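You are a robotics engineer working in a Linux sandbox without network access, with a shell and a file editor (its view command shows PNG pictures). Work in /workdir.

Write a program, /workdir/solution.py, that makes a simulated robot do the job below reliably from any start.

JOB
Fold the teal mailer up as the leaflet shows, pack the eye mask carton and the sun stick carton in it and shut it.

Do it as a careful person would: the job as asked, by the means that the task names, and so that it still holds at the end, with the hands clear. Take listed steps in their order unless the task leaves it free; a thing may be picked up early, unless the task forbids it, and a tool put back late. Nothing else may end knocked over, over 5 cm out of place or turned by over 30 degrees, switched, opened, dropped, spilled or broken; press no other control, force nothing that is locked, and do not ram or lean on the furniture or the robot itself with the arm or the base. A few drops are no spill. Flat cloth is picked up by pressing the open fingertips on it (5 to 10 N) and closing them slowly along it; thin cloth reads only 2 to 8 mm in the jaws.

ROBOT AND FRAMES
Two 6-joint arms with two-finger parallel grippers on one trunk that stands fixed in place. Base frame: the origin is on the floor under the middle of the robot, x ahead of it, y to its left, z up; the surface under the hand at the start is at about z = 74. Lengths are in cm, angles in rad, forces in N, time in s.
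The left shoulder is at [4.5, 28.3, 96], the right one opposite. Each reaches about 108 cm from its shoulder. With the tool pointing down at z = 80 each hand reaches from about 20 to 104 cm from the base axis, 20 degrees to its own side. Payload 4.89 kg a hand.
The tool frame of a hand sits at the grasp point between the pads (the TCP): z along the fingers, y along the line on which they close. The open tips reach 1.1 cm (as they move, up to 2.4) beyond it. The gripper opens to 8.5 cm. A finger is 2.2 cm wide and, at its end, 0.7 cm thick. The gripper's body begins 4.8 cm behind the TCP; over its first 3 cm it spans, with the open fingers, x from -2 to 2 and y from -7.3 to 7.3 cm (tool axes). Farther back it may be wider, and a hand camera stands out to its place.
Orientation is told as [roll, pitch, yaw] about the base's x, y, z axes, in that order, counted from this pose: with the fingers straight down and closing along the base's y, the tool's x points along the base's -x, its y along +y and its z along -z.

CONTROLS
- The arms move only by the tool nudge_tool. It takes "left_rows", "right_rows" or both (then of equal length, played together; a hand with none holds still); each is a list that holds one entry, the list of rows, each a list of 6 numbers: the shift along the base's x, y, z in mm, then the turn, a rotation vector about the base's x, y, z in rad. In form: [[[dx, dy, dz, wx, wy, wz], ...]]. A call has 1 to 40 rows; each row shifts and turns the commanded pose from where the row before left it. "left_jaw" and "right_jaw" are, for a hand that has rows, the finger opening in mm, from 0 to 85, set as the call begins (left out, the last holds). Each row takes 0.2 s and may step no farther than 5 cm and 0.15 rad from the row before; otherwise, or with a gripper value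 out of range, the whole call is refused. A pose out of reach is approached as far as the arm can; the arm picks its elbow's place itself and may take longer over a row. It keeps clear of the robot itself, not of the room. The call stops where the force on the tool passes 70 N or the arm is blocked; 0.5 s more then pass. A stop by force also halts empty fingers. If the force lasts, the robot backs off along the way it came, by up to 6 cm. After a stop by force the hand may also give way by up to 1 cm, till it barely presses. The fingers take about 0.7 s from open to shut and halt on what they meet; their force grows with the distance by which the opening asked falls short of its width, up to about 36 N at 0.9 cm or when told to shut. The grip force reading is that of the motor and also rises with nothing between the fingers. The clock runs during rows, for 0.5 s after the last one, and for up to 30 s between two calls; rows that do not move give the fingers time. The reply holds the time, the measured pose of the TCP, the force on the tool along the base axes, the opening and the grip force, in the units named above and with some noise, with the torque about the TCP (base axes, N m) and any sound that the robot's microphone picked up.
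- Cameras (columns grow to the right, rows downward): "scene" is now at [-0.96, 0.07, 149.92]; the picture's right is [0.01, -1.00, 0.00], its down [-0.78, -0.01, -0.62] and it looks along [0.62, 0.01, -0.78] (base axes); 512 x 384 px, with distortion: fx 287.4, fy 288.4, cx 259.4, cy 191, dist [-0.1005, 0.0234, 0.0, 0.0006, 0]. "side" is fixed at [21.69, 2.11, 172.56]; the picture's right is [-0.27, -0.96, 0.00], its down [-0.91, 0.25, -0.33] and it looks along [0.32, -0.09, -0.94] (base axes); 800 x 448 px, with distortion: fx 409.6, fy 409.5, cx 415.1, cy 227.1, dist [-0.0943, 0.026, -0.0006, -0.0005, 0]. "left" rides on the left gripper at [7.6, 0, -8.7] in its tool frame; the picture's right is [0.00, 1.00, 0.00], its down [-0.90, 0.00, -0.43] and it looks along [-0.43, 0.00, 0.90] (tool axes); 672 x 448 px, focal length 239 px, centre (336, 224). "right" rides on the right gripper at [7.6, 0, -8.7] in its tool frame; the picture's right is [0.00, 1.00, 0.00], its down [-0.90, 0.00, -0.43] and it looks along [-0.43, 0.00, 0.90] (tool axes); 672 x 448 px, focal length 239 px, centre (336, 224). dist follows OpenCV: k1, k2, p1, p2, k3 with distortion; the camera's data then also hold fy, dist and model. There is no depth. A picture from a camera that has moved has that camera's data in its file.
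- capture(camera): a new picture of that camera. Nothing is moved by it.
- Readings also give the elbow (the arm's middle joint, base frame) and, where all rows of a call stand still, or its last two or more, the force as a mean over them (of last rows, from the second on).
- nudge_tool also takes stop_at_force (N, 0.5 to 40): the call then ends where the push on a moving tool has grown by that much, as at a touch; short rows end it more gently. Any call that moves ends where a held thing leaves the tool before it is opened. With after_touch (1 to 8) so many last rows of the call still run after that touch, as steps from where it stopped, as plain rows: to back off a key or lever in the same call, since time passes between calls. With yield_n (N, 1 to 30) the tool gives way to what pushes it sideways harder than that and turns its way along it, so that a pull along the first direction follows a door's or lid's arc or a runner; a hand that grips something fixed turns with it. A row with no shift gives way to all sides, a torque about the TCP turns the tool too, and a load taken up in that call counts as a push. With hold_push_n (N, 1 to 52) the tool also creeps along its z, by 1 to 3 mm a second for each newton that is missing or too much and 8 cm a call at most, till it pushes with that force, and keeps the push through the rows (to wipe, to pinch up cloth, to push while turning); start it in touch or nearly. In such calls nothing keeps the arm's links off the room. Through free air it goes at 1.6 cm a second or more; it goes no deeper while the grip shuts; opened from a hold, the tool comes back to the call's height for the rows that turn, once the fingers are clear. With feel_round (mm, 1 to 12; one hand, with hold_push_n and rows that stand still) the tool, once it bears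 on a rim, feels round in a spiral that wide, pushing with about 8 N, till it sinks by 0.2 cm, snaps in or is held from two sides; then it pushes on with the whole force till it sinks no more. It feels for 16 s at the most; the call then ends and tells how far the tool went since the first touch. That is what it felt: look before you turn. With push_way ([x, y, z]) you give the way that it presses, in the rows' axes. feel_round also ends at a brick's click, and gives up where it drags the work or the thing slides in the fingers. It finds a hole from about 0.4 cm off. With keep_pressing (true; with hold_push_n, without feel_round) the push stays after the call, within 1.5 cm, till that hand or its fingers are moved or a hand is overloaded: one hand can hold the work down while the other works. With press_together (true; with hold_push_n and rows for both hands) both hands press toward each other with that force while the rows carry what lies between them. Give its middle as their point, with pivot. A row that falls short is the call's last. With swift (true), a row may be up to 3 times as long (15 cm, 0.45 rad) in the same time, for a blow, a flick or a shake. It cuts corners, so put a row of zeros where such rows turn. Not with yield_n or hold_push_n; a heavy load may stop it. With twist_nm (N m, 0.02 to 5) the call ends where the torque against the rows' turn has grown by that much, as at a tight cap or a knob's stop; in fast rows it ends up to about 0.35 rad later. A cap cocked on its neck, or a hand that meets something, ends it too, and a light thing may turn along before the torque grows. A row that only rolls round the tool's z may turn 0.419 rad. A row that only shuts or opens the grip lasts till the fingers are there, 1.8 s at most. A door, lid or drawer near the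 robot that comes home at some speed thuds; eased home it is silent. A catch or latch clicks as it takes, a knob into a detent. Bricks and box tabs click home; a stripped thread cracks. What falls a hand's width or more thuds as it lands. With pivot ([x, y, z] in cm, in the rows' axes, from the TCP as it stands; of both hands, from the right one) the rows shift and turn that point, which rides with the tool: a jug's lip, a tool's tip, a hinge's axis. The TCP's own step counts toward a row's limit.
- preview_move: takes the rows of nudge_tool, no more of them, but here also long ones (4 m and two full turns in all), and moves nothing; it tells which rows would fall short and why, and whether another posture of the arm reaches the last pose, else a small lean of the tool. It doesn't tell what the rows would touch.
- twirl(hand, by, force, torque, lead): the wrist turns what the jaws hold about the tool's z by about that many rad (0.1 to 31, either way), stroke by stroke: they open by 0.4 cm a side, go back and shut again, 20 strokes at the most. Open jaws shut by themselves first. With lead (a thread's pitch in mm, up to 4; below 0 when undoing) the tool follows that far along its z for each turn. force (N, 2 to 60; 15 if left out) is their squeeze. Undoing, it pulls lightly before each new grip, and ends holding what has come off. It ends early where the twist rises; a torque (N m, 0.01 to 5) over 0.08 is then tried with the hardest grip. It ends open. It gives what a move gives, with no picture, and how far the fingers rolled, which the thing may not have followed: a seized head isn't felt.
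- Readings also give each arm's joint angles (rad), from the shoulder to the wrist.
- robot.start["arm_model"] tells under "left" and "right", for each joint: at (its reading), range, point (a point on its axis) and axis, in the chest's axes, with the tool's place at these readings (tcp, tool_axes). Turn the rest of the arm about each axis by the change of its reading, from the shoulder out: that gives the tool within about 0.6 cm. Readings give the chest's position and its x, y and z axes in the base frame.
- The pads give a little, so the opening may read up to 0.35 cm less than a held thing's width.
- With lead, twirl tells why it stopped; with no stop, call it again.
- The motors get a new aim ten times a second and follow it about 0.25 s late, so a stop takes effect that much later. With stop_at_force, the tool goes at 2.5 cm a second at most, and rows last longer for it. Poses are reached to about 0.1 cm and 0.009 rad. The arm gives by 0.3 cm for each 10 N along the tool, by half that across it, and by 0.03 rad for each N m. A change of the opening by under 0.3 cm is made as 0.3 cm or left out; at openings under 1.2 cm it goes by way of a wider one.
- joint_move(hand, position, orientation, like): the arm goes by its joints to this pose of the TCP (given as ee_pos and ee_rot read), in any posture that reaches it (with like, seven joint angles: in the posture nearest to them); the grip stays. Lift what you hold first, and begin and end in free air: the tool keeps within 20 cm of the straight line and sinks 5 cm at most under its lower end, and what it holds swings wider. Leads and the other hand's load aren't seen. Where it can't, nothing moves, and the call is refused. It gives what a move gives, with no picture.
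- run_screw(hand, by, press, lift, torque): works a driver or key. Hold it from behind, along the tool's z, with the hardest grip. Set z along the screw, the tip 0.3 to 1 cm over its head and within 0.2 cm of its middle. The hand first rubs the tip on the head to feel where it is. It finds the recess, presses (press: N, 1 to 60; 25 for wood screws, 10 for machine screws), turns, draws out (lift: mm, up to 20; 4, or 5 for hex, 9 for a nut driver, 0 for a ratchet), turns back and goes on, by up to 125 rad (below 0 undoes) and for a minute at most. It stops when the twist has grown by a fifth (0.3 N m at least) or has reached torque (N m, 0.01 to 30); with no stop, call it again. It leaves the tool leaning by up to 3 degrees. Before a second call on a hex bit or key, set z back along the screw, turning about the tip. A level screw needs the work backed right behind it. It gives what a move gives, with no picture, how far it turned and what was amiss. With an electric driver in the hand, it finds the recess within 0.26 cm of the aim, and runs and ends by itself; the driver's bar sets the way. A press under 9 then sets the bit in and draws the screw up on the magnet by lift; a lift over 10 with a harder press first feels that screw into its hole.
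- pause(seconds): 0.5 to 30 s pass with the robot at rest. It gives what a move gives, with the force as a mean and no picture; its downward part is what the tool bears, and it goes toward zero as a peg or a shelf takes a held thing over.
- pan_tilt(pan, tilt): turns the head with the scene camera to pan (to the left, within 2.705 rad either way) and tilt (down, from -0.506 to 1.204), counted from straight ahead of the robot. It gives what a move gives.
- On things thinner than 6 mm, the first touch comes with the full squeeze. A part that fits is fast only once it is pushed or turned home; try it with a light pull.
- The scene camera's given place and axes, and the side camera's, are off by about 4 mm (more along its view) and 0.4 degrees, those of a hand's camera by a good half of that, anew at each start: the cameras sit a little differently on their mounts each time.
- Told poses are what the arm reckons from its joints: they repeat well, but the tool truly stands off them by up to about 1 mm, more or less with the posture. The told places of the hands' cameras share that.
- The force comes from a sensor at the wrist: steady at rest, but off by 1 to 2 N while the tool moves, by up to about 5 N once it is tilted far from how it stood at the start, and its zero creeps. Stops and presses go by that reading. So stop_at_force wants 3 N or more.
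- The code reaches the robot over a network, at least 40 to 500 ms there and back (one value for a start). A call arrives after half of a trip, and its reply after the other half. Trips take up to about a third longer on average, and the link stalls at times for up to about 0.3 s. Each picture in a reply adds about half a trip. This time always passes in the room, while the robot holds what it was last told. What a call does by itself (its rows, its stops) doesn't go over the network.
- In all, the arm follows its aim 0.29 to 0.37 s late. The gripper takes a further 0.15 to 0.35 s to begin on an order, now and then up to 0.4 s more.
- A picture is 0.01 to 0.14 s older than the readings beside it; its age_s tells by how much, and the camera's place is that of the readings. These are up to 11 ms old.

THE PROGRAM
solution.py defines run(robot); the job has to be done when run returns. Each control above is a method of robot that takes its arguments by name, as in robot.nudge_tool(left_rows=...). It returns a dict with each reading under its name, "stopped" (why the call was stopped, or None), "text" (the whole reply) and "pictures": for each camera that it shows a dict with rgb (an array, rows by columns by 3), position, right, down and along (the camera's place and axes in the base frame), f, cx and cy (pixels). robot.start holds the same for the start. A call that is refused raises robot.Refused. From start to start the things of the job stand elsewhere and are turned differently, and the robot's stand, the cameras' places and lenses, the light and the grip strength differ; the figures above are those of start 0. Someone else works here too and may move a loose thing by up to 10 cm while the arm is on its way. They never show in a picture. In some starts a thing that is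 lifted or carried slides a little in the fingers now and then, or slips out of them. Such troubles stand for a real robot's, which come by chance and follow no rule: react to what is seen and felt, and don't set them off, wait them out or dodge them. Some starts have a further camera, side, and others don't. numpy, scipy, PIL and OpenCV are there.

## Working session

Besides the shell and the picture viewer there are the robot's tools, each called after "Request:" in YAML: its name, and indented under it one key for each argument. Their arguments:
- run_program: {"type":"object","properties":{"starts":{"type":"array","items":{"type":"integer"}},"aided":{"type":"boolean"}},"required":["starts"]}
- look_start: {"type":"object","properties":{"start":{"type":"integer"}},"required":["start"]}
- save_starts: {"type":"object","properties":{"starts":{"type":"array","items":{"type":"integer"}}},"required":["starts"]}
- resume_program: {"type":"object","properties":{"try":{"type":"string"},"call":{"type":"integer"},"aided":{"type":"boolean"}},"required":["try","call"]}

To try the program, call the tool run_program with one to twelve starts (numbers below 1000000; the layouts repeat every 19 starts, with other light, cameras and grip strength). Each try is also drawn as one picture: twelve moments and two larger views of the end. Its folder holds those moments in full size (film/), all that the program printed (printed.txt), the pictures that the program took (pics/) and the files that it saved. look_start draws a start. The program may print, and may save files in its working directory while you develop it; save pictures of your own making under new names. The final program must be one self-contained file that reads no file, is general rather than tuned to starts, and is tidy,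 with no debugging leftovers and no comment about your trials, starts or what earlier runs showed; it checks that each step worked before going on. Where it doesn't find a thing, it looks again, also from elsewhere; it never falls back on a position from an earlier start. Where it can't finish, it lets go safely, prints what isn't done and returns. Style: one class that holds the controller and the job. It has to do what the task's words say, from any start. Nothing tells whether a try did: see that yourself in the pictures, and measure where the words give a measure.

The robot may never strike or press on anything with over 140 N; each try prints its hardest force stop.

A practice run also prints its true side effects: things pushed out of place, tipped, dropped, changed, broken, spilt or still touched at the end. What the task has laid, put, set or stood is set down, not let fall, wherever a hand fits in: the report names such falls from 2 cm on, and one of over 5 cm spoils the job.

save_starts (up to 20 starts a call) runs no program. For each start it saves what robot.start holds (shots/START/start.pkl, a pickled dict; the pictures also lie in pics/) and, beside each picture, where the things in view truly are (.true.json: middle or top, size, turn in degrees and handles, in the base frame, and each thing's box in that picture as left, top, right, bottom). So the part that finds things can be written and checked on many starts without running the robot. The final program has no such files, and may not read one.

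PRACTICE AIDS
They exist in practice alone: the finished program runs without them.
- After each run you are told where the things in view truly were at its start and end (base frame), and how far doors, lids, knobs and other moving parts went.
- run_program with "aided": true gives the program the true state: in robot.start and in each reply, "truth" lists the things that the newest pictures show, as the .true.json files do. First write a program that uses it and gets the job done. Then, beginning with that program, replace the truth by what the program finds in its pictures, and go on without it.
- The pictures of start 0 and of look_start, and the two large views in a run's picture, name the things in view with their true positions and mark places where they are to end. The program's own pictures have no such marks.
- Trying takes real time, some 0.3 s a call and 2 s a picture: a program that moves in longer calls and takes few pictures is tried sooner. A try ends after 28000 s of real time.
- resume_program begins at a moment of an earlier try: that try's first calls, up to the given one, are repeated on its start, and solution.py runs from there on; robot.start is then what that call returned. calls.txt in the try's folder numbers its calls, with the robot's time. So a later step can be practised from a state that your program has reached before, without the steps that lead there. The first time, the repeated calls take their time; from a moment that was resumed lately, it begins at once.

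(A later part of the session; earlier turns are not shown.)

```bash
cd /workdir; cat p3.py
```

```text
    # ---- Handling the cartons ----

    def carton_gap(self, name, points):
        """How far places on the table are from a carton."""
        x, y, yaw = self.cartons[name]
        local = abs((points[..., :2] - (x, y)) @ turn(Z, yaw)[:2, :2]) - np.array(CARTONS[name][1:]) / 2
        return np.linalg.norm(np.maximum(local, 0), axis=-1)

    def seek_carton(self, name):
        if not any(self.find_carton(name, views) for views in self.look_over_table()):
            raise RuntimeError(f'the {name} could not be found')

    def over_carton(self, name, place, roll, height):
        """The TCP's pose when the carton in the jaws has its bottom at this height over the table."""
        tip, tool = opened([*place[:2], self.pose[2] + height + .8], turn(Z, roll) @ DOWN, CARTONS[name][2])
        return tip + TIP * Z, tool

    def pick_up(self, name):
        """Takes a carton by its long sides, after a last look from just above it. Gives the hand."""
        width = CARTONS[name][2]
        for _ in range(6):
            place = self.cartons[name]
            k = 1 if place[1] < self.pose[1] else -1
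            tcp, tool = self.over_carton(name, place, 50 * k + wrap(place[2] - 50 * k, 180), 6)
            above = [(np.r_[tcp[:2], self.aim[k][0][2]], tool)] if self.aim[k][0][2] > tcp[2] + 5 else []
            self.move({k: above + [(tcp, tool)]}, {k: min(8.5, width + 3.5)})
            if not self.find_carton(name, [self.view(k)]):
                self.seek_carton(name)
                continue
            change = self.cartons[name] - place
            if np.linalg.norm(change[:2]) > 1.5 or abs(wrap(change[2], 180)) > 10:
                continue
            place, roll = self.cartons[name], 50 * k + wrap(place[2] - 50 * k, 180) + wrap(change[2], 180)
            unloaded = self.load(k)
            self.move({k: [self.over_carton(name, place, roll, height) for height in (2.5, .7)]}, step=2)
            if self.load(k) - unloaded < 4:
                self.move({k: [self.over_carton(name, place, roll, 0)]})
                self.jaw(k, width - .5)
                if abs(self.width(k) - width) < .4:
                    self.carrying = k
                    return k
            self.jaw(k, min(8.5, width + 3.5))
            self.move({k: [self.over_carton(name, place, roll, 6)]})
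        raise RuntimeError(f'the {name} could not be gripped')

    def carry(self, name, k, path, **pace):
        """Carries the carton along TCP poses. If it gets lost, opens the jaws and says False."""
        try:
            self.move({k: path}, **pace)
            if abs(self.width(k) - CARTONS[name][2]) < .4:
                return True
        except RuntimeError as stop:
            if 'held thing' not in str(stop):
                raise
        self.carrying = None
        return False

    def set_aside(self, name, swept):
        """Moves a carton to the nearest bare place that is well clear of the blank's way."""
        room = np.hypot(*CARTONS[name][1:]) / 2
        for _ in range(3):
            k = self.pick_up(name)
            place = self.cartons[name]
            spare = np.min([distance_to(swept) * CELL - room - 3.5, distance_to(self.clutter) * CELL - room - 3,
                            distance_to(~self.table) * CELL - room - 2.5,
                            *(self.carton_gap(other, GRID) - room - 4 for other in CARTONS if other != name),
                            88 - self.stretch(k, GRID), k * (self.pose[1] - GRID[..., 1])], axis=0)
            merit = 20 * np.minimum(spare, 0) - np.linalg.norm(GRID - place[:2], axis=-1)
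            spot = GRID.reshape(-1, 2)[merit.argmax()]
            roll = math.degrees(self.coordinates(k, *self.aim[k])[-1])
            path = [self.over_carton(name, place, roll, 2.2), self.over_carton(name, spot, 0, 2.2)]
            if self.carry(name, k, path, step=3) and self.carry(name, k, [self.over_carton(name, spot, 0, 0)], step=.6):
                self.carrying = None
                self.jaw(k, min(8.5, CARTONS[name][2] + 2))
                self.move({k: [self.over_carton(name, spot, 0, 9)]})
                if self.find_carton(name, [self.view(k)]):
                    return
            self.seek_carton(name)
        raise RuntimeError(f'the {name} could not be set aside')

    def make_room(self, path):
        """Sets aside any carton that lies in the mailer's way or close to its last pose."""
        swept, last = self.sweep(path), self.sweep(path[-1:])
        for name in CARTONS:
            if self.carton_gap(name, GRID[swept]).min() < 1.2 or self.carton_gap(name, GRID[last]).min() < 2.7:
                self.set_aside(name, swept)

    # ---- Putting the blank at the table's edge, where fingers can get under its flaps ----

    @staticmethod
    def stretch(k, points):
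        """How far places are from the axis about which this arm swings."""
        return np.linalg.norm(points[..., :2] - (6, -42 * k), axis=-1)

    def sweep(self, poses):
        """The part of the table map that the mailer covers in these poses."""
        covered = np.zeros(GRID.shape[:2], np.uint8)
        for polygon in panels(self.folds):
            for corners in placed(polygon, poses):
                cv2.fillPoly(covered, [np.rint((corners[:, 1::-1] - GRID[0, 0, ::-1]) / CELL).astype(np.int32)], 1)
        return covered > 0

    def inset(self, points):
        """How far places are behind the table's front edge."""
        return points[..., 0] - self.edge[0] - self.edge[1] * points[..., 1]

    def folding_place(self, y):
        return np.array([self.edge[0] + self.edge[1] * y + INSET, y, self.pose[2],
                         self.pose[3] + wrap(-90 - math.degrees(math.atan(self.edge[1])) - self.pose[3])])

    @staticmethod
    def cage(yaw):
        """The two opposite inner corners of the blank that lie most to the left and the right."""
        corner = min((CORNER * (i, j, 1) for i in HANDS for j in HANDS), key=lambda c: (turn(Z, yaw) @ c)[1])
        return {k: k * corner for k in HANDS}

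    def plan_slide(self):
        """Poses that lead the blank to its folding place clear of other things, and of the cartons if they can.

        Gives them, how many of them make the next stroke, and the corners to hold in it."""
        first, square = self.pose, self.folding_place(0)[3]
        regrip = square + math.copysign(88, first[3] - square) if abs(first[3] - square) > 98 else square
        cages = self.cage((first[3] + regrip) / 2), self.cage((regrip + square) / 2)
        outline = np.vstack([along_outline(p, 3) @ p for p in panels({})])
        outline = outline[np.maximum(abs(outline[:, 0]) - 9.4, abs(outline[:, 1] - 5) - 15.5) > 0]
        room = distance_to(self.clutter) * CELL

        def poses(plan):
            goal = self.folding_place(np.clip(plan[0], -2, 2))
            last = goal + (RUN_UP, 0, 0, 0)
            shares = np.sort(np.clip(plan[1:3] / 30 + (.3, .7), 0, 1))
            bends = [first + (last - first) * share + (*offset, 0, 0) for share, offset in zip(shares, (plan[3:5], plan[5:]))]
            keys = [first, *bends, last]
            return np.vstack([*(np.linspace(a, b, 12, endpoint=False) for a, b in zip(keys, keys[1:])), last, goal])

        def costs(paths):
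            points = placed(outline, paths)
            early = (abs(paths[:, :-1, 3:] - square) > abs(regrip - square))
            tight = np.maximum(0, 3 - np.where(on_map(self.table, points), on_map(room, points), 3)).max(-1)[:, :-1]
            tight += np.maximum(0, 7 - self.inset(placed([(0, 5, 0)], paths[:, :-1])[:, :, 0]))
            for k in HANDS:
                finger = np.where(early, *(placed([1.12 * cage[k]], paths[:, :-1])[:, :, 0] for cage in cages))
                tight += np.maximum(0, 2 - self.inset(finger)) + np.maximum(0, self.stretch(k, finger) - 88)
                tight += np.maximum(0, 7 - on_map(room, finger)) / 3
            gaps = np.array([self.carton_gap(name, points).min(-1) for name in CARTONS])
            in_way = (gaps.min(-1) < 2) | (gaps[..., -1] < 3.5)
            length = np.linalg.norm(np.diff(paths[..., :2], axis=1), axis=-1).sum(-1)
            return 10 * tight.sum(-1) + 40 * in_way.sum(0) + length + abs(paths[:, -1, 1])

        random, best = np.random.default_rng(0), np.zeros(7)
        for spread in (9, 9, 6, 4, 2.5, 1.5):
            plans = best + spread * random.normal(size=(300, 7)) * np.linspace(0, 1.3, 300)[:, None]
            best = plans[costs(np.array([poses(plan) for plan in plans])).argmin()]
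        path = poses(best)
        count = len(path) - 1 if regrip == square else 1 + np.argmax(abs(path[:, 3] - square) <= 88)
        return path, count, cages[0]

    def stroke(self, corners, path):
        """Slides the blank through poses with a fingertip in each of two inner corners.

        Says False, with the blank untouched, if it or a carton no longer lies where it was seen."""
        tool = lean(0, 0, 90 * round((180 - (path[0][3] + path[-1][3]) / 2) / 90))
        table = {k: self.pose[2] for k in HANDS}

        def lead(stations, **pace):
            paths = {k: [] for k in HANDS}
            for pose, gap, height in stations:
                for k, corner in corners.items():
                    tip = corner + np.sign(corner) * (bulge(tool, X) + gap, bulge(tool, Y) + gap, 0)
                    paths[k].append((np.r_[placed([tip], pose)[0, :2], table[k] + height + TIP], turn(Z, pose[3]) @ tool))
            self.move(paths, {k: 0 for k in HANDS}, **pace)

        lead([(path[0], 1.2, 20), (path[0], 1.2, 5)])
        views, cartons = self.views(), dict(self.cartons)
        if not self.locate(views, {}, (), 0, 0) or np.linalg.norm((self.pose - path[0]) / (1, 1, 1, 2)) > 2 or any(
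                self.find_carton(name, views) and math.dist(self.cartons[name][:2], cartons[name][:2]) > 2.5 for name in CARTONS):
            return False
        lead([(self.pose, 1.2, 1)])
        unloaded = {k: self.load(k) for k in HANDS}
        for _ in range(8):
            lead([(self.pose, 1.2, -.2)], step=.6)
            short = [k for k in HANDS if self.load(k) - unloaded[k] < 2]
            table.update({k: table[k] - .15 if k in short else self.measured(k)[0][2] - TIP for k in HANDS})
            if not short:
                break
        if short or abs(table[-1] - table[1]) > .27:
            return False
        self.pose[2] = (table[-1] + table[1]) / 2
        lead([(self.pose, 1.2, -.12), (self.pose, .05, -.12)], step=.5)
        lead([(pose, .05, -.12) for pose in path[1:]], step=1.5, swing=.09)
        self.pose = np.r_[path[-1][:2], self.pose[2], path[-1][3]]
        tips = {k: self.to_mailer(*self.measured(k))[0] for k in HANDS}
        lead([(self.pose, .6, .2), (self.pose, .8, 3)], step=1)
        if corners[-1][1] == corners[1][1]:
            lag = (tips[-1] + tips[1]) / 2 - (0, CORNER[1] + bulge(tool, Y), 0)
            self.pose[:2] = placed([lag], self.pose)[0, :2]
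            self.pose[3] += math.degrees((tips[1] - tips[-1])[1] / (tips[1] - tips[-1])[0])
        return True

    def calibrate(self, views):
        """Corrects the cameras' told places by the blank, whose pose the fingers have just felt."""
        fits = [self.fit_mailer([view], self.pose, {}) for view in views]
        if any(misfit > .2 or np.linalg.norm((pose - self.pose) / (1, 1, 1, 2)) > 1.3 for pose, _, misfit in fits):
            return False
        for k, view, (pose, _, _) in zip(HANDS, views, fits):
            self.camera_error[k][:2] += (self.pose - pose)[:2]
            view['eye'][:2] += (self.pose - pose)[:2]
        return True

    def place_blank(self):
        self.survey()
        for _ in range(9):
            goal = self.folding_place(self.pose[1])
            lined_up = abs(goal[3] - self.pose[3]) < 5 and abs(goal[1]) < 3.2 and self.pose[0] > goal[0]
            if lined_up:
                path, count, corners = np.linspace(self.pose, goal, 12), 12, {k: CORNER * (k, 1, 1) for k in HANDS}
            else:
                path, count, corners = self.plan_slide()
            self.make_room(path)
            if not self.stroke(corners, path[:count]):
                self.survey()
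                continue
            views = self.look_at_mailer()
            if lined_up and self.calibrate(views) and self.find_edge(views, 2) and abs(self.inset(self.pose) - INSET) < .8:
                return
            if not self.locate(views, {}):
                self.survey()
        raise RuntimeError("the blank could not be slid to the table's edge")
```

```bash
cd /workdir; cat p4.py
```

```text
    # ---- Folding. Card springs back by about half, so each crease is bent far past its place. ----

    @staticmethod
    def behind_wall(e, angle, x, radius, tool, depth, gap=0.):
        """Fingers on the outside of the back (e = 1) or front (e = -1) wall, raised by angle."""
        point = np.array([x, e * (4.9 + radius * cos(angle)), .15 + radius * sin(angle)])
        return levering(point, np.array([0, e * sin(angle), -cos(angle)]), tool, depth, gap)

    def raise_back_wall(self):
        """The left hand rocks the blank over the table's edge, so that the right gets under the lid."""
        holder, lifter, edge = lean(15, 180, 0), lean(50, 25, 205), -self.inset(self.pose)

        def rock(angle, height):
            return opened(np.array([-1, edge, 0]) + turn(X, angle) @ Z * (.58 + height), turn(X, angle) @ holder, 4.6)

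        def lift(angle, x=7.7, radius=18):
            return self.behind_wall(1, angle, x, radius, lifter, 3.2)

        under = lift(25, radius=18.3)[0]
        self.go_both([((-8, edge, 12), holder), rock(0, 1.5)],
                     [((14, 22.3, 14), lean(10, 0, 230)), (under + (6, 2.5, 0), lifter)], {-1: 4.6, 1: 0})
        self.go_both([rock(0, -.6), rock(20, -.6)], [(under + (5, 2, -2), lifter)], step=.7, swing=.07)
        self.go(1, (under - 2 * Z, lifter), (under, lifter), step=2)
        self.go(-1, rock(10, -.8), rock(-1.5, -1.2), step=.5, swing=.06)
        self.go(1, *map(lift, (30, 40, 50, 60, 70, 80, 60, 45, 28)), lift(28, 17, 20), step=3)
        self.shift(-1, 3.5 * Z)

    def raise_front_wall(self):
        """The front wall overhangs the table, so the right hand gets under it from the front."""
        holder, lifter = lean(25, 170, 260), lean(26, 270, 360)

        def lift(angle, gap=0.):
            return self.behind_wall(-1, angle, 2.5, 5.92, lifter, np.interp(angle, (90, 140), (1.7, 1.3)), gap)

        self.go_both([touching((-9, 0, 12), holder), touching((-2.5, 2.3, 1.5), holder)],
                     [((14, -10, 16), lifter), ((2.5, -12.7, 3), lifter)], {-1: 0, 1: 0})
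        self.go_both([touching((-2.5, 2.3, -1.1), holder)], [((2.5, -11.7, -1.3), lifter)], step=2)
        self.go(1, lift(0, .3), *map(lift, range(10, 141, 10)), lift(140, -.5), step=1.5)
        self.wait(6)
        self.go(1, *map(lift, (120, 95, 65)), ((8, -10, 9), lifter), step=2)
        self.shift(-1, 9 * Z)

    def bend_back_wall(self):
        """Bends the half-raised back wall over the floor, while the left hand holds the side flap down."""
        holder, lifter, pusher = lean(20, 180, 180), lean(50, 25, 205), lean(20, 50, 250)
        low = np.clip(self.folds['back'] - 4, 19, 30)

        def lift(angle, x=7.7, radius=18):
            return self.behind_wall(1, angle, x, radius, lifter, 3.2)

        def push(angle, x, radius, share, depth, gap=0.):
            return self.behind_wall(1, angle, x, radius, blend(lifter, pusher, share), depth, gap)

        self.go_both([((-14, 1.6, 9), holder), opened((-16.5, 1.6, 5), holder, 4.6), opened((-16.5, 1.6, 1.5), holder, 4.6)],
                     [((24, 5, 18), lean(10, 0, 250)), lift(low, 17, 20)], {-1: 4.6, 1: 0})
        self.go(-1, opened((-16.5, 1.6, -.35), holder, 4.6), step=.6)
        self.go(1, lift(low), step=2.5)
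        self.go(1, *map(lift, range(40, 111, 10)), push(122, 6, 15, .4, 2), push(130, 3, 10, .8, 1),
                push(135, 0, 6, 1, .5), push(140, -1, 5.5, 1, .5, -.3), step=3)
        self.wait(6)
        self.go(1, push(130, 3, 10, .8, 1), push(115, 6, 15, .5, 2), *map(lift, (100, 85, 72)), lift(72, 19, 20), step=3)
        self.shift(-1, 11 * Z)

    def raise_walls(self):
        if self.folds.get('front', 0) < 70:
            self.raise_front_wall()
        self.bend_back_wall()

    def fold_ears(self, k):
        """Bends both ears of one side inward, while the other hand presses on the floor."""
        holder = lean(14, side(-k, -22), side(-k, -45))

        def push(e, angle, gap=0.):
            pusher = lean(50, side(k, 0 if e > 0 else 15), 270)
            up, inward = np.array([0, e * cos(83), sin(83)]), np.array([0, -e * sin(83), cos(83)])
            point = (k * 8.98, e * 4.9, .15) + 1.8 * up + 3 * (k * X * cos(angle) + inward * sin(angle))
            return touching(point, pusher, k * X * sin(angle) - inward * cos(angle), .15 + gap)

        way_in = [((-k * 18, -3, 14), holder), ((-k * 6, -.5, 11), holder), touching((-k * 3, .6, 1.5), holder)]
        self.go(-k, *way_in, jaw=0)
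        self.go(-k, touching((-k * 3, .6, -1), holder), step=1)
        for e in (1, -1):
            start, tool = push(e, 0, 1.5)
            self.go(k, (start + (k * 9, 0, 7), tool), (start + (k * 4, 0, .5), tool), (start, tool), jaw=0)
            self.go(k, *[push(e, angle) for angle in range(0, 141, 20)], push(e, 140, -.7), step=1.2)
            self.wait(4)
            self.go(k, *[push(e, angle) for angle in (115, 90, 65)], (push(e, 65)[0] + (k * 4, 0, 2), tool), step=2)
        self.shift(k, (k * 6, 0, 7))
        self.go(-k, *way_in[::-1])

    def grip_side(self, k, y, z, tilt, down):
        """Pinches the ears or the rolled wall of one side from above and presses down a little."""
        tool = lean(tilt, 270, 270)
        tip = np.array([k * 8.98, y, z])
        self.go(k, opened(tip - 10 * tool[:, 2] + (k * 2, 0, 0), tool, 3.2), opened(tip - 5.5 * tool[:, 2], tool, 3.2), jaw=3.2)
        self.go(k, opened(tip, tool, 3.2), step=2.5)
        if self.load(k) > 12:
            raise RuntimeError(f'the {HANDS[k]} side is not where the jaws expect it')
        self.jaw(k, 0)
        self.go(k, (tip - down * Z, tool), step=.3)

    def release_side(self, k):
        self.jaw(k, 3)
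        tip, tool = self.here(k)
        self.shift(k, tool[:, 2] * (8.5 - tip[2]) / tool[2, 2], (k * 9, -1, 4))

    def roll_side(self, k):
        """Raises a side wall, rolls it in over the ears and presses it home till its tab clicks."""
        lifter = lean(35, side(k, 0), side(k, 180))

        def lift(angle, gap=0.):
            edge = np.array([k * (9.32 + 12.3 * cos(angle)), -3.7, .15 + 12.3 * sin(angle)])
            return levering(edge, np.array([k * sin(angle), 0, -cos(angle)]), lifter, np.interp(angle, (0, 30), (1.3, 2.3)), gap)

        def inner_finger(x, z, tilt, width=4):
            tool = turn(X, 5) @ lean(tilt, side(k, 0), 270)
            return opened(np.array([k * x, -.3, z]) + tool[:, 1] * np.sign(tool[0, 1]) * k * (width / 2 + .35), tool, width)

        def push(angle, off=1.1, width=4):
            return inner_finger(9.32 + 10.3 * cos(angle) + off * sin(angle), .15 + 10.3 * sin(angle) - off * cos(angle), 32, width)

        start, upright, clicks = lift(0, .3)[0], lean(5, 270, 270), self.clicks
        self.go(k, (start + (k * 3, 0, 9), lifter), (start + (k * 2.2, 0, 0), lifter), jaw=0)
        self.go(k, (start, lifter), *map(lift, range(10, 61, 10)), step=1.5)
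        self.go(k, push(72, 1.2, 0))
        self.go(k, push(75), push(75), push(80), push(88, .7), step=1, jaw=4)
        self.go(k, inner_finger(8.4, 9.8, 32), inner_finger(7.1, 8.8, 32), inner_finger(6.4, 7.6, 30), inner_finger(5.9, 6, 16), step=1)
        for overdrive in (.55, .75, .9):
            self.go(k, inner_finger(5.7, 3.8, 0), inner_finger(5.8, 1.9, 0), step=.8)
            for width in (2.6, 1.6, .7):
                self.go(k, *[opened((k * (9.4 - width / 2), -.3, 1.9), upright, width)] * 5, jaw=width)
            self.shift(k, -.7 * Z, step=.3)
            self.jaw(k, 3)
            self.go(k, ((k * 9, -.8, 8), upright))
            self.go(k, *[((k * 9, -.8, 7.2), upright)] * 2, jaw=0)
            self.go(k, ((k * 9, -.8, 6.3 - overdrive), upright), step=.5)
            self.go(k, ((k * 9, -.8, 8.5), upright))
            if self.clicks > clicks:
                return
            self.go(k, *[inner_finger(5.9, 8, 0)] * 3, jaw=4)
        raise RuntimeError(f'the {HANDS[k]} wall did not click home')

    def roll_sides(self):
        """Pinched and pushed down, the left ears stand the front and back walls upright meanwhile."""
        self.grip_side(-1, .05, 2, 5, 1.5)
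        self.roll_side(1)
        self.grip_side(1, -1.6, 3, 15, .25)
        self.release_side(-1)
        self.roll_side(-1)
        self.shift(-1, (-9, 0, 3))
        slide = self.pose[1] * X + np.clip(62 - self.pose[0], 5.2, 8) * Y       # wholly onto the table, within reach
        self.shift(1, slide + .1 * Z, -.1 * Z, step=1.5)
        self.pose[:3] = placed([slide], self.pose)[0]
        self.release_side(1)

    def fold_wing(self, k):
        """Pushes a wing round with the rear finger, then pinches it nearly flat to the lid."""
        tool, width = lean(62, side(k, 0), side(k, 180)), 5

        def push(angle, gap=0.):
            turned = turn(Z, k * np.interp(angle, (0, 80), (45, 0))) @ tool
            normal, rear = np.array([k * sin(angle), cos(angle), 0]), turned[:, 1] * np.sign(turned[1, 1])
            point = np.array([k * (8.2 + 3.6 * cos(angle)), 5 - 3.6 * sin(angle) - .3 * cos(angle), 9.3])
            stand_off = 1.1 * abs(turned[:, 0] @ normal) + .35 * abs(rear @ normal) + .15 + gap
            return opened(point + normal * stand_off + rear * (width / 2 + .35), turned, width)

        start, pinch = push(0, 2), [opened((k * 5, 4.4, 9.3), tool, 1.3)] * 4
        self.go(k, (start[0] + (k * 10, -6, 5), tool), (start[0] + (k * 7, 0, 1), tool), start, jaw=width)
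        self.go(k, *map(push, (0, 20, 40, 60, 80, 100, 115)), opened((k * 5, 4.4, 9.3), tool, width), step=1.3)
        self.go(k, *pinch, jaw=1.3)
        self.wait(6)
        self.go(k, *pinch, *map(push, (115, 95, 70)), (push(70)[0] + (k * 5, 0, 2), tool), jaw=width, step=1.5)
        self.go(k, ((k * 17, -3, 14), lean(15, 270, 270)))

    @staticmethod
    def on_lid(lid, along, tuck=0., out=0.):
        """The point that lies along the lid from its hinge, and from there out along the tuck flap."""
        return (0, 4.95, 6.07) + turn(X, lid) @ Z * along + turn(X, lid + tuck) @ Z * out

    def fold_tuck(self):
        """Pinches the tuck flap and bends it forward, and by it the lid back, out of the way of packing."""
        tool = lean(20, 0, 0)

        def grip(lid, tuck, out=3.2):
            return self.on_lid(lid, 9.45, tuck, out) + 2.5 * X, turn(X, lid + tuck) @ tool

        self.go(1, ((17, 0, 24), tool), opened(*grip(-1, 0, 8), 4), jaw=4)
        self.go(1, opened(*grip(-1, 0), 4), step=2.5)
        self.jaw(1, 0)
        self.go(1, *[grip(-7 * i, 10.8 * i) for i in range(1, 11)], *[grip(-70 + 8.25 * i, 108 - 12 * i) for i in range(1, 5)])
        self.jaw(1, 4)
        self.go(1, opened(*grip(-37, 60, 9), 4), ((17, 3, 26), lean(0, 0, 315)))

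    def fold_lid_flaps(self):
        for k in HANDS:
            self.grip_side(-k, -1.6, 3, 15, .25)
            self.fold_wing(k)
            if k > 0:
                self.fold_tuck()
            self.release_side(-k)

    def fold(self, action, creases):
        """Does a fold till the pictures show it. Each crease has its angle, then any limits to check."""
        expected = {name: angles[0] for name, angles in creases.items()}
        limits = {name: angles[1:] for name, angles in creases.items() if angles[1:]}
        for _ in range(2):
            before = self.folds
            if 'left outer wall' not in before:
                self.make_room([self.pose])
            action()
            views = self.look_at_mailer()
            if not self.locate(views, {**before, **expected}, limits) and not self.locate(views, before, limits):
                break
            if all(low < self.folds[name] < high for name, (low, high) in limits.items()):
                return
        raise RuntimeError('the fold does not look as it should')

    # ---- Packing and shutting ----

    def is_packed(self, name, views):
        """Whether the carton shows inside the box, near its middle."""
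        colour, length, width = CARTONS[name]
        points = placed([(x, y, 3) for x in np.linspace(-7, 7, 29) for y in np.linspace(-4, 4, 17)], self.pose)
        return max(sample(view[colour], self.project(view, points)).sum() for view in views) / 4 > .25 * length * width

    def pack(self, name, height):
        """Carries a carton in over a side wall, in front of the wing, and sets it down at this height."""
        width = CARTONS[name][2]
        for _ in range(4):
            k = self.pick_up(name)
            tcp, tool = self.aim[k]
            lifted = self.to_mailer(tcp + 2.2 * Z, tool)[0]

            def at(x, y, bottom):
                return self.to_base(*opened((x, y, bottom + .8), lean(0, 0, side(k, 0)), width))

            way_in = [at(k * 19, -3.3, 2.2), at(k * 17, -3.3, 7.2), at(0, -3.3, 7.2), at(0, -.3, 7.2)]
            path = [(tcp + 2.2 * Z, tool), at(k * max(19, k * lifted[0]), lifted[1], 2.2), *way_in]
            if self.carry(name, k, path, step=3) and self.carry(name, k, [at(0, -.3, height)], step=1):
                self.carrying = None
                self.jaw(k, width + .3)
                self.move({k: way_in[:0:-1]})
            views = self.look_at_mailer()
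            if not self.locate(views, self.folds, ['lid']):
                break
            if self.is_packed(name, views):
                return
            self.seek_carton(name)
        raise RuntimeError(f'the {name} could not be put in')

    def shut_lid(self):
        """The left hand bears on its side wall; the right, astride lid and tuck flap, steers the flap in."""
        holder, upright, width = lean(38, 180, 270), lean(0, 0, 0), 4.2

        def outside(lid, along, tuck=0., out=0.):
            return self.on_lid(lid, along, tuck, out) + turn(X, lid + tuck) @ Y * .15 - X

        def finger(point, tilt, offset):
            return opened(point + turn(X, -tilt) @ Y * offset, turn(X, -tilt) @ upright, width)

        def behind(lid):
            return finger(outside(lid, 7.6), np.interp(lid, (-30, 10), (0, 15)), width / 2 + .6)

        def astride(lid, tuck):
            front, hinge, direction = outside(lid, 9.45, tuck, 3.2), outside(lid, 0), turn(X, lid) @ Z
            foot = hinge + direction * ((front - hinge) @ direction)
            rear = foot - direction * math.sqrt(width ** 2 - np.sum((front - foot) ** 2))
            tilt = math.degrees(math.atan2((rear - front)[2], (rear - front)[1]))
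            return opened((rear + front) / 2, turn(X, tilt) @ upright, width)

        def press(lid, tilt):
            return finger(outside(lid, 5.6), tilt, -width / 2)

        rest = np.array([-8.65, -1.5, 6.62])
        self.go(-1, (rest + (-6, -2, 5), holder), (rest + 1.2 * Z, holder), jaw=0)
        self.go(-1, (rest - Z, holder), step=.6)
        start, tool = behind(min(0, self.folds['lid']) - 22)
        self.go(1, ((16, 8, 26), upright), (start + (0, 1, 9), tool), (start + Y, tool), jaw=width)
        self.go(1, *map(behind, (-30, -10, 10, 30, 45, 58, 45, 30, 12)), step=2.5)
        self.shift(1, (0, -.5, 4.5), step=2.5)
        start, tool = astride(26, 62)
        self.go(1, (start + (0, 2, 2.5), tool), step=2.5)
        self.go(1, (start + (0, 1.2, .4), tool), (start, tool), astride(33, 70), step=1)
        self.go(1, astride(37, 85), astride(41, 100), astride(45, 109), astride(54, 110), astride(60, 110),
                astride(65, 108), press(66, 0), press(72, 22), step=.7)
        self.shift(-1, (-.5, 0, 2.5), (-8, -2, 5))
        self.go(1, press(98, 20), step=.4)
        self.wait(3)
        self.shift(1, 1.5 * Z, 3 * Z, step=1)
        self.go(1, *[((0, -3, 8), upright)] * 2, jaw=0)
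        self.go(1, ((0, -3, 5.6), upright), step=.5)
        self.wait(4)
        self.shift(1, 2 * Z, 6 * Z, step=1.5)

    # ---- The job ----

    def let_go(self):
        """Sets down what is carried, opens any pinch and lifts both hands clear."""
        self.aim = {k: self.measured(k) for k in HANDS}
        k, self.carrying = self.carrying, None
        if k:
            down = [[0, 0, -5, 0, 0, 0]] * 30
            self.reading = self.robot.nudge_tool(**{HANDS[k] + '_rows': [down]}, stop_at_force=7)
            self.aim = {k: self.measured(k) for k in HANDS}
        for k in HANDS:
            self.jaw(k, min(8.5, self.width(k) + 1))
            tcp, tool = self.aim[k]
            self.move({k: [(tcp - 8 * tool[:, 2] + 2 * Z, tool), (np.r_[tcp[:2] - 8 * tool[:2, 2], self.pose[2] + 32], tool)]})

    def steps(self):
        def both(**angles):
            return {f'{hand} {name.replace("_", " ")}': angle for hand in HANDS.values() for name, angle in angles.items()}

        def fold(action, creases):
            return lambda: self.fold(action, creases)

        ear, square = (85, 30, 180), (90,)
        walls = dict(front=(76, 60, 100), back=(76, 60, 100))
        left_ears = {**walls, 'left front ear': ear, 'left back ear': ear}
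        box = both(front_ear=square, back_ear=square, outer_wall=square, wall_top=square, inner_wall=square)
        return [
            ("put the blank at the table's edge", self.place_blank),
            ('raise the back wall', fold(self.raise_back_wall, dict(back=(27, 19, 60)))),
            ('crease the front and back walls', fold(self.raise_walls, dict(front=(83, 72, 105), back=(82, 72, 105)))),
            ('fold the left ears in', fold(lambda: self.fold_ears(-1), left_ears)),
            ('fold the right ears in', fold(lambda: self.fold_ears(1), {**walls, **both(front_ear=ear, back_ear=ear)})),
            ('roll the side walls in', fold(self.roll_sides, dict(front=(90, 78, 102), back=(90, 78, 102), **box))),
            ('fold the wings and the tuck flap', fold(self.fold_lid_flaps, dict(
                lid=(-29, -55, -12), tuck=(50, 30, 80), **both(wing=(99, 75, 130))))),
            ('pack the eye mask carton', lambda: self.pack('eye mask carton', 1.3)),
            ('pack the sun stick carton', lambda: self.pack('sun stick carton', 2.15)),
            ('shut the lid', fold(self.shut_lid, dict(lid=(91, 77, 105), tuck=(88, 70, 110))))]

    def run(self):
        steps = self.steps()
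        try:
            while steps:
                steps[0][1]()
                steps.pop(0)
            print('The mailer is folded, packed and shut.')
        except (RuntimeError, self.robot.Refused) as trouble:
            print(f'Stopped: {trouble}. Not done:', '; '.join(name for name, _ in steps))
            with contextlib.suppress(RuntimeError, self.robot.Refused):
                self.let_go()


def run(robot):
    MailerPacker(robot).run()
```

```bash
cd /workdir; for s in 19 22 24 27 28; do echo "=== $s"; cut -c1-220 runs/034_start$s/log.txt; done
```

```text
=== 19
[3 t3] edge True 37.69 0.12
[3 t3] locate 1 mis 0.04 (68.1 1.9 74.00 -234.9) err -0.18 -0.49 0.1 
[8 t13] picked eye mask carton -1 [48.85 26.7  18.56] w 5.17
[13 t19] aside eye mask carton [48.83 32.24  0.23]
[16 t23] locate 1 mis 0.01 (68.2 2.5 74.00 -234.2) err -0.07 0.07 0.8 
[21 t35] stroke True [  68.12    1.91   74.   -234.93] -> [  54.87    1.14   74.   -175.66]
[24 t37] locate 1 mis 0.00 (54.8 0.9 74.00 -176.5) err 0.01 -0.16 -0.5 
[27 t43] locate 1 mis 0.04 (54.8 1.1 74.00 -175.8) err -0.04 0.02 0.2 
[32 t57] stroke True [  54.81    0.94   74.   -176.49] -> [ 46.19   0.    74.   -90.12]
[35 t59] locate 1 mis 0.01 (46.2 -0.6 74.00 -92.4) err -0.10 -0.08 -0.4 
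[38 t62] locate 1 mis 0.02 (46.3 -0.6 74.00 -91.8) err 0.02 -0.08 0.2 
[43 t70] stroke True [ 46.2   -0.58  74.   -92.35] -> [ 39.19  -0.58  74.   -90.12]
[46 t73] calibrate True [0.29 0.39 0.  ] [-0.07 -0.4   0.  ] pose [ 39.25  -0.71  74.   -90.3 ] [ 0.05 -0.11  0.   -0.3 ]
[46 t73] edge True 37.71 0.19
[46 t73] == 0 put the blank at the table's edge Fmax 5 10
   call 52 STOP stopped in row 1 (left hand): the held thing left the tool; the commanded pose is now the measured one
[56 t95] locate 1 mis 0.05 (39.1 -0.5 74.00 -90.8) err 0.01 0.11 0.2 B=27/26
[56 t95] == 1 raise the back wall Fmax 23 4
   call 69 STOP stopped in row 3 (left hand): the held thing left the tool; the commanded pose is now the measured one
[73 t147] locate 1 mis 0.01 (39.4 -0.4 74.00 -90.0) err 0.11 0.18 0.0 B=82/81 F=81/81
[73 t147] == 2 crease the front and back walls Fmax 30 9
[88 t184] locate 1 mis 0.01 (39.4 -0.4 74.00 -89.9) err -0.00 0.22 0.1 B=74/74 F=76/75 LFe=87/83 LBe=91/85
[88 t184] == 3 fold the left ears in Fmax 3 30
[103 t219] locate 1 mis 0.00 (39.5 -0.4 74.00 -90.1) err 0.06 0.22 -0.1 B=76/75 F=75/72 LFe=88/83 LBe=93/85 RFe=91/87 RBe=87/84
[103 t219] == 4 fold the right ears in Fmax 31 2
   call 117 STOP stopped in row 3 (right hand): the held thing left the tool; the commanded pose is now the measured one
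[146 t300] == 5 roll the side walls in Fmax 17 8
Stopped: the right wall did not click home. Not done: roll the side walls in; fold the wings and the tuck flap; pack the eye mask carton; pack the sun stick carton; shut the lid
=== 22
[3 t3] edge True 37.84 -0.20
[3 t3] locate 1 mis 0.00 (53.2 -21.2 74.00 -67.1) err -0.12 -0.21 -0.1 
[6 t9] locate 1 mis 0.01 (53.2 -21.2 74.00 -67.4) err -0.12 -0.20 -0.4 
[11 t23] stroke True [ 53.18 -21.21  74.   -67.14] -> [ 46.34   0.    74.   -89.8 ]
[14 t25] locate 1 mis 0.00 (46.1 -0.3 73.98 -89.8) err -0.22 -0.16 0.2 
[17 t27] locate 1 mis 0.00 (46.2 -0.2 73.98 -89.8) err -0.15 -0.08 0.2 
[22 t36] stroke True [ 46.08  -0.26  73.98 -89.81] -> [ 39.35  -0.26  73.98 -89.8 ]
[25 t38] calibrate True [0.36 0.09 0.  ] [0.15 0.08 0.  ] pose [ 39.51  -0.3   73.97 -89.79] [ 0.01 -0.1  -0.03  0.21]
[25 t38] edge True 37.90 0.08
[25 t38] == 0 put the blank at the table's edge Fmax 8 6
   call 31 STOP stopped in row 1 (left hand): the held thing left the tool; the commanded pose is now the measured one
[35 t60] locate 1 mis 0.00 (39.4 -0.2 73.97 -89.8) err 0.04 -0.03 0.2 B=27/26
[35 t60] == 1 raise the back wall Fmax 29 3
   call 48 STOP stopped in row 3 (left hand): the held thing left the tool; the commanded pose is now the measured one
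[52 t112] locate 1 mis 0.00 (39.8 -0.2 73.97 -88.9) err -0.01 -0.04 0.1 B=82/80 F=83/81
[52 t112] == 2 crease the front and back walls Fmax 31 9
[67 t148] locate 1 mis 0.00 (39.8 -0.3 73.97 -88.8) err 0.03 -0.09 0.2 B=74/73 F=77/74 LFe=114/85 LBe=93/85
[67 t148] == 3 fold the left ears in Fmax 2 32
[82 t183] locate 1 mis 0.00 (39.9 -0.3 73.97 -88.9) err -0.02 -0.02 0.1 B=76/75 F=77/74 LFe=107/85 LBe=95/85 RFe=114/85 RBe=97/84
[82 t183] == 4 fold the right ears in Fmax 29 4
   call 96 heard: click
   call 117 heard: click
[129 t273] locate 1 mis 0.00 (48.2 0.2 73.97 -89.1) err 0.14 -0.04 -0.1 B=91/89 F=91/89
[129 t273] == 5 roll the side walls in Fmax 20 17
[162 t366] locate 1 mis 0.01 (48.3 -0.1 73.97 -89.2) err 0.12 -0.07 -0.2 lid=-31/-28 tuck=52/49 Lw=99/97 Rw=101/97
[162 t366] == 6 fold the wings and the tuck flap Fmax 7 6
[192 t401] == 7 pack the eye mask carton Fmax 1 1
Stopped: the eye mask carton could not be gripped. Not done: pack the eye mask carton; pack the sun stick carton; shut the lid
=== 24
[3 t3] edge True 52.30 -0.08
[3 t3] locate 1 mis 0.01 (74.6 5.3 74.00 -146.4) err -0.63 -0.01 0.6 
[8 t14] picked sun stick carton 1 [ 63.67 -21.78 166.21] w 2.95
[13 t21] aside sun stick carton [ 63.36 -29.92   0.02]
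[16 t24] locate 1 mis 0.00 (75.0 5.5 74.00 -146.2) err -0.17 0.21 0.8 
[21 t39] stroke True [  74.57    5.29   74.   -146.36] -> [ 60.8    0.    74.   -89.92]
[24 t41] locate 1 mis 0.00 (60.7 -0.1 73.94 -91.2) err -0.49 -0.11 -0.2 
[27 t44] locate 1 mis 0.00 (60.9 -0.0 73.94 -91.4) err -0.32 -0.05 -0.4 
[32 t53] stroke True [ 60.71  -0.11  73.94 -91.2 ] -> [ 53.8   -0.11  73.94 -89.92]
[35 t55] calibrate True [0.41 0.06 0.  ] [ 0.61 -0.14  0.  ] pose [ 53.87  -0.15  73.94 -89.84] [-0.03 -0.05 -0.06  0.16]
[35 t55] edge True 52.85 -0.20
[35 t55] == 0 put the blank at the table's edge Fmax 7 7
   call 41 STOP stopped in row 1 (left hand): the held thing left the tool; the commanded pose is now the measured one
[45 t80] locate 1 mis 0.00 (53.8 -0.1 73.94 -89.5) err -0.03 -0.12 0.5 B=28/27
[45 t80] == 1 raise the back wall Fmax 28 3
   call 58 STOP stopped in row 3 (left hand): the held thing left the tool; the commanded pose is now the measured one
[62 t135] locate 1 mis 0.01 (54.0 -0.2 73.94 -89.3) err -0.01 -0.16 -0.3 B=81/80 F=84/81
[62 t135] == 2 crease the front and back walls Fmax 30 9
[77 t172] locate 1 mis 0.01 (54.1 -0.1 73.94 -89.5) err -0.04 -0.09 0.5 B=75/74 F=77/74 LFe=102/86 LBe=92/85
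[77 t172] == 3 fold the left ears in Fmax 6 28
[92 t210] locate 1 mis 0.01 (54.1 -0.1 73.94 -89.7) err 0.00 -0.15 0.3 B=74/74 F=76/74 LFe=92/86 LBe=93/85 RFe=112/85 RBe=94/83
[92 t210] == 4 fold the right ears in Fmax 27 3
   call 106 heard: click
   call 131 heard: click
[139 t303] locate 1 mis 0.00 (62.2 -0.1 73.94 -89.6) err 0.13 -0.12 0.4 B=90/89 F=91/89
[139 t303] == 5 roll the side walls in Fmax 17 12
[172 t401] locate 1 mis 0.03 (62.3 -0.2 73.94 -89.1) err 0.09 -0.21 0.9 lid=-30/-29 tuck=53/49 Lw=99/96 Rw=102/98
[172 t401] == 6 fold the wings and the tuck flap Fmax 7 5
[177 t410] picked eye mask carton -1 [64.78 44.99  0.47] w 5.15
[184 t428] locate 1 mis 0.03 (62.7 -0.3 73.94 -87.9) err 0.23 -0.07 0.1 lid=-30/-28
[184 t428] packed eye mask carton True [62.1  0.3 75.2]
[184 t428] == 7 pack the eye mask carton Fmax 2 1
[189 t436] picked sun stick carton 1 [ 64.11 -30.04   0.1 ] w 2.95
[196 t453] locate 1 mis 0.03 (62.7 -0.3 73.94 -88.0) err 0.19 -0.09 0.0 lid=-30/-28
[196 t453] packed sun stick carton True [62.3 -0.8 77. ]
[196 t453] == 8 pack the sun stick carton Fmax 1 1
[215 t498] locate 1 mis 0.00 (63.6 -0.4 73.94 -87.6) err 0.09 -0.11 0.4 lid=54/53 tuck=37/42
[234 t544] locate 0 mis 0.39 (63.6 -0.4 73.94 -87.6) err -1.11 0.09 0.4 lid=54/53 tuck=37/42
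[234 t544] locate 1 mis 0.00 (64.7 -0.6 73.94 -87.6) err 0.05 -0.13 0.4 lid=55/53 tuck=38/42
[234 t544] == 9 shut the lid Fmax 17 17
Stopped: the fold does not look as it should. Not done: shut the lid
=== 27
[3 t3] edge True 43.21 -0.16
[3 t3] locate 1 mis 0.00 (63.8 -6.4 74.00 -196.1) err 0.30 -0.17 -0.1 
[8 t15] picked eye mask carton -1 [52.8  21.94 23.79] w 5.15
[13 t23] aside eye mask carton [ 53.04  31.13 179.64]
[16 t26] locate 1 mis 0.00 (63.7 -6.4 74.00 -196.1) err 0.25 -0.20 -0.1 
[21 t36] stroke True [  63.8    -6.37   74.   -196.1 ] -> [  61.84   -5.25   74.   -175.26]
[24 t39] locate 1 mis 0.00 (62.1 -5.4 74.00 -175.7) err 0.24 -0.14 0.3 
[27 t45] locate 1 mis 0.01 (61.8 -5.5 74.00 -175.7) err -0.09 -0.24 0.3 
[32 t60] stroke True [  62.14   -5.44   74.   -175.7 ] -> [ 51.71   0.    74.   -89.84]
[35 t63] locate 1 mis 0.00 (56.6 1.8 74.02 -111.0) err 0.18 -0.13 0.0 
[38 t67] locate 1 mis 0.00 (56.6 1.7 74.02 -111.2) err 0.18 -0.20 -0.2 
[43 t83] stroke True [  56.58    1.77   74.02 -110.99] -> [ 51.71   0.    74.02 -89.84]
[46 t85] locate 1 mis 0.00 (52.1 -0.2 74.02 -90.7) err 0.23 -0.09 0.3 
[49 t88] locate 1 mis 0.01 (52.2 -0.1 74.02 -90.8) err 0.26 0.01 0.2 
[54 t99] stroke True [ 52.13  -0.19  74.02 -90.69] -> [ 44.71  -0.19  74.02 -89.84]
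[57 t101] calibrate True [-0.12  0.12  0.  ] [-0.24 -0.16  0.  ] pose [ 44.83  -0.24  74.02 -90.56] [ 0.03 -0.14  0.02  0.44]
[57 t101] edge True 42.80 -0.07
[57 t101] == 0 put the blank at the table's edge Fmax 4 7
   call 63 STOP stopped in row 1 (left hand): the held thing left the tool; the commanded pose is now the measured one
[67 t126] locate 1 mis 0.02 (44.7 -0.2 74.02 -90.3) err -0.01 -0.07 -0.3 B=27/26
[67 t126] == 1 raise the back wall Fmax 23 3
   call 80 STOP stopped in row 3 (left hand): the held thing left the tool; the commanded pose is now the measured one
[84 t182] locate 1 mis 0.00 (44.9 -0.2 74.02 -89.7) err 0.02 -0.06 0.3 B=82/80 F=83/81
[84 t182] == 2 crease the front and back walls Fmax 29 9
[99 t222] locate 1 mis 0.01 (44.9 -0.2 74.02 -89.6) err -0.06 -0.12 0.4 B=75/74 F=76/73 LFe=77/87 LBe=93/85
[99 t222] == 3 fold the left ears in Fmax 2 30
[114 t263] locate 1 mis 0.01 (45.0 -0.2 74.02 -89.7) err 0.01 -0.14 0.3 B=74/73 F=77/74 LFe=73/87 LBe=93/85 RFe=109/86 RBe=93/84
[114 t263] == 4 fold the right ears in Fmax 29 4
   call 128 heard: click
   call 149 heard: click
[161 t364] locate 1 mis 0.00 (53.3 -0.1 74.02 -89.5) err 0.18 -0.28 -0.5 B=91/89 F=91/90
[161 t364] == 5 roll the side walls in Fmax 9 9
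[194 t464] locate 1 mis 0.04 (53.3 -0.6 74.02 -89.0) err 0.24 -0.30 0.0 lid=-32/-28 tuck=54/48 Lw=97/99 Rw=100/98
[194 t464] == 6 fold the wings and the tuck flap Fmax 6 4
[199 t474] picked eye mask carton -1 [53.   31.3   1.24] w 5.15
[206 t491] locate 1 mis 0.03 (53.6 -0.6 74.02 -88.4) err 0.14 -0.24 0.6 lid=-33/-28
[206 t491] packed eye mask carton True [53.  -0.4 75.2]
[206 t491] == 7 pack the eye mask carton Fmax 2 1
[211 t503] picked sun stick carton 1 [ 75.08 -36.4  109.12] w 2.95
[218 t518] locate 1 mis 0.04 (53.6 -0.7 74.02 -88.5) err 0.15 -0.26 0.5 lid=-33/-28
[218 t518] packed sun stick carton True [53.2 -1.1 77. ]
[218 t518] == 8 pack the sun stick carton Fmax 0 1
[237 t567] locate 1 mis 0.00 (54.7 -0.7 74.02 -88.5) err 0.12 -0.14 0.5 lid=54/53 tuck=35/42
[256 t616] locate 0 mis 0.43 (54.7 -0.7 74.02 -88.5) err -0.98 0.16 0.5 lid=54/53 tuck=35/42
[256 t616] locate 1 mis 0.00 (55.8 -1.1 74.02 -89.2) err 0.09 -0.17 -0.2 lid=55/53 tuck=36/42
[256 t616] == 9 shut the lid Fmax 15 19
Stopped: the fold does not look as it should. Not done: shut the lid
=== 28
[3 t3] edge True 57.41 -0.12
[3 t3] locate 1 mis 0.02 (72.5 -9.8 74.00 -107.7) err -0.19 -0.02 0.3 
[6 t8] locate 1 mis 0.00 (72.7 -9.9 74.00 -108.0) err -0.03 -0.09 -0.0 
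[11 t23] stroke True [  72.51   -9.82   74.   -107.71] -> [ 65.91  -2.    74.   -89.88]
[14 t26] locate 1 mis 0.00 (66.2 -2.2 73.98 -91.5) err -0.20 -0.10 0.5 
[17 t29] locate 1 mis 0.00 (66.4 -2.1 73.98 -91.9) err -0.04 -0.04 0.1 
[22 t38] stroke True [ 66.2   -2.2   73.98 -91.47] -> [ 58.91  -2.2   73.98 -89.88]
[25 t41] calibrate True [0.08 0.04 0.  ] [ 0.29 -0.01  0.  ] pose [ 58.99  -2.18  73.98 -90.05] [-0.01 -0.08 -0.02 -0.05]
[25 t41] edge True 57.87 -0.17
[25 t41] == 0 put the blank at the table's edge Fmax 7 8
   call 31 STOP stopped in row 1 (left hand): the held thing left the tool; the commanded pose is now the measured one
[35 t66] locate 1 mis 0.00 (58.9 -2.2 73.98 -89.5) err -0.02 -0.07 0.5 B=27/27
[35 t66] == 1 raise the back wall Fmax 26 4
   call 48 STOP stopped in row 3 (left hand): the held thing left the tool; the commanded pose is now the measured one
[52 t121] locate 1 mis 0.00 (59.2 -2.1 73.98 -89.0) err -0.02 -0.04 0.0 B=82/81 F=84/81
[52 t121] == 2 crease the front and back walls Fmax 27 11
[67 t160] locate 1 mis 0.01 (59.3 -2.1 73.98 -89.0) err 0.05 -0.00 0.0 B=75/74 F=77/74 LFe=122/87 LBe=96/85
[67 t160] == 3 fold the left ears in Fmax 2 27
[82 t199] locate 1 mis 0.01 (59.3 -2.2 73.98 -88.5) err 0.00 -0.05 0.5 B=75/74 F=77/73 LFe=114/87 LBe=100/84 RFe=108/85 RBe=94/85
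[82 t199] == 4 fold the right ears in Fmax 27 4
   call 109 STOP stopped in row 2 (right hand): the held thing left the tool; the commanded pose is now the measured one
[125 t289] == 5 roll the side walls in Fmax 25 29
Stopped: the right wall did not click home. Not done: roll the side walls in; fold the wings and the tuck flap; pack the eye mask carton; pack the sun stick carton; shut the lid
```

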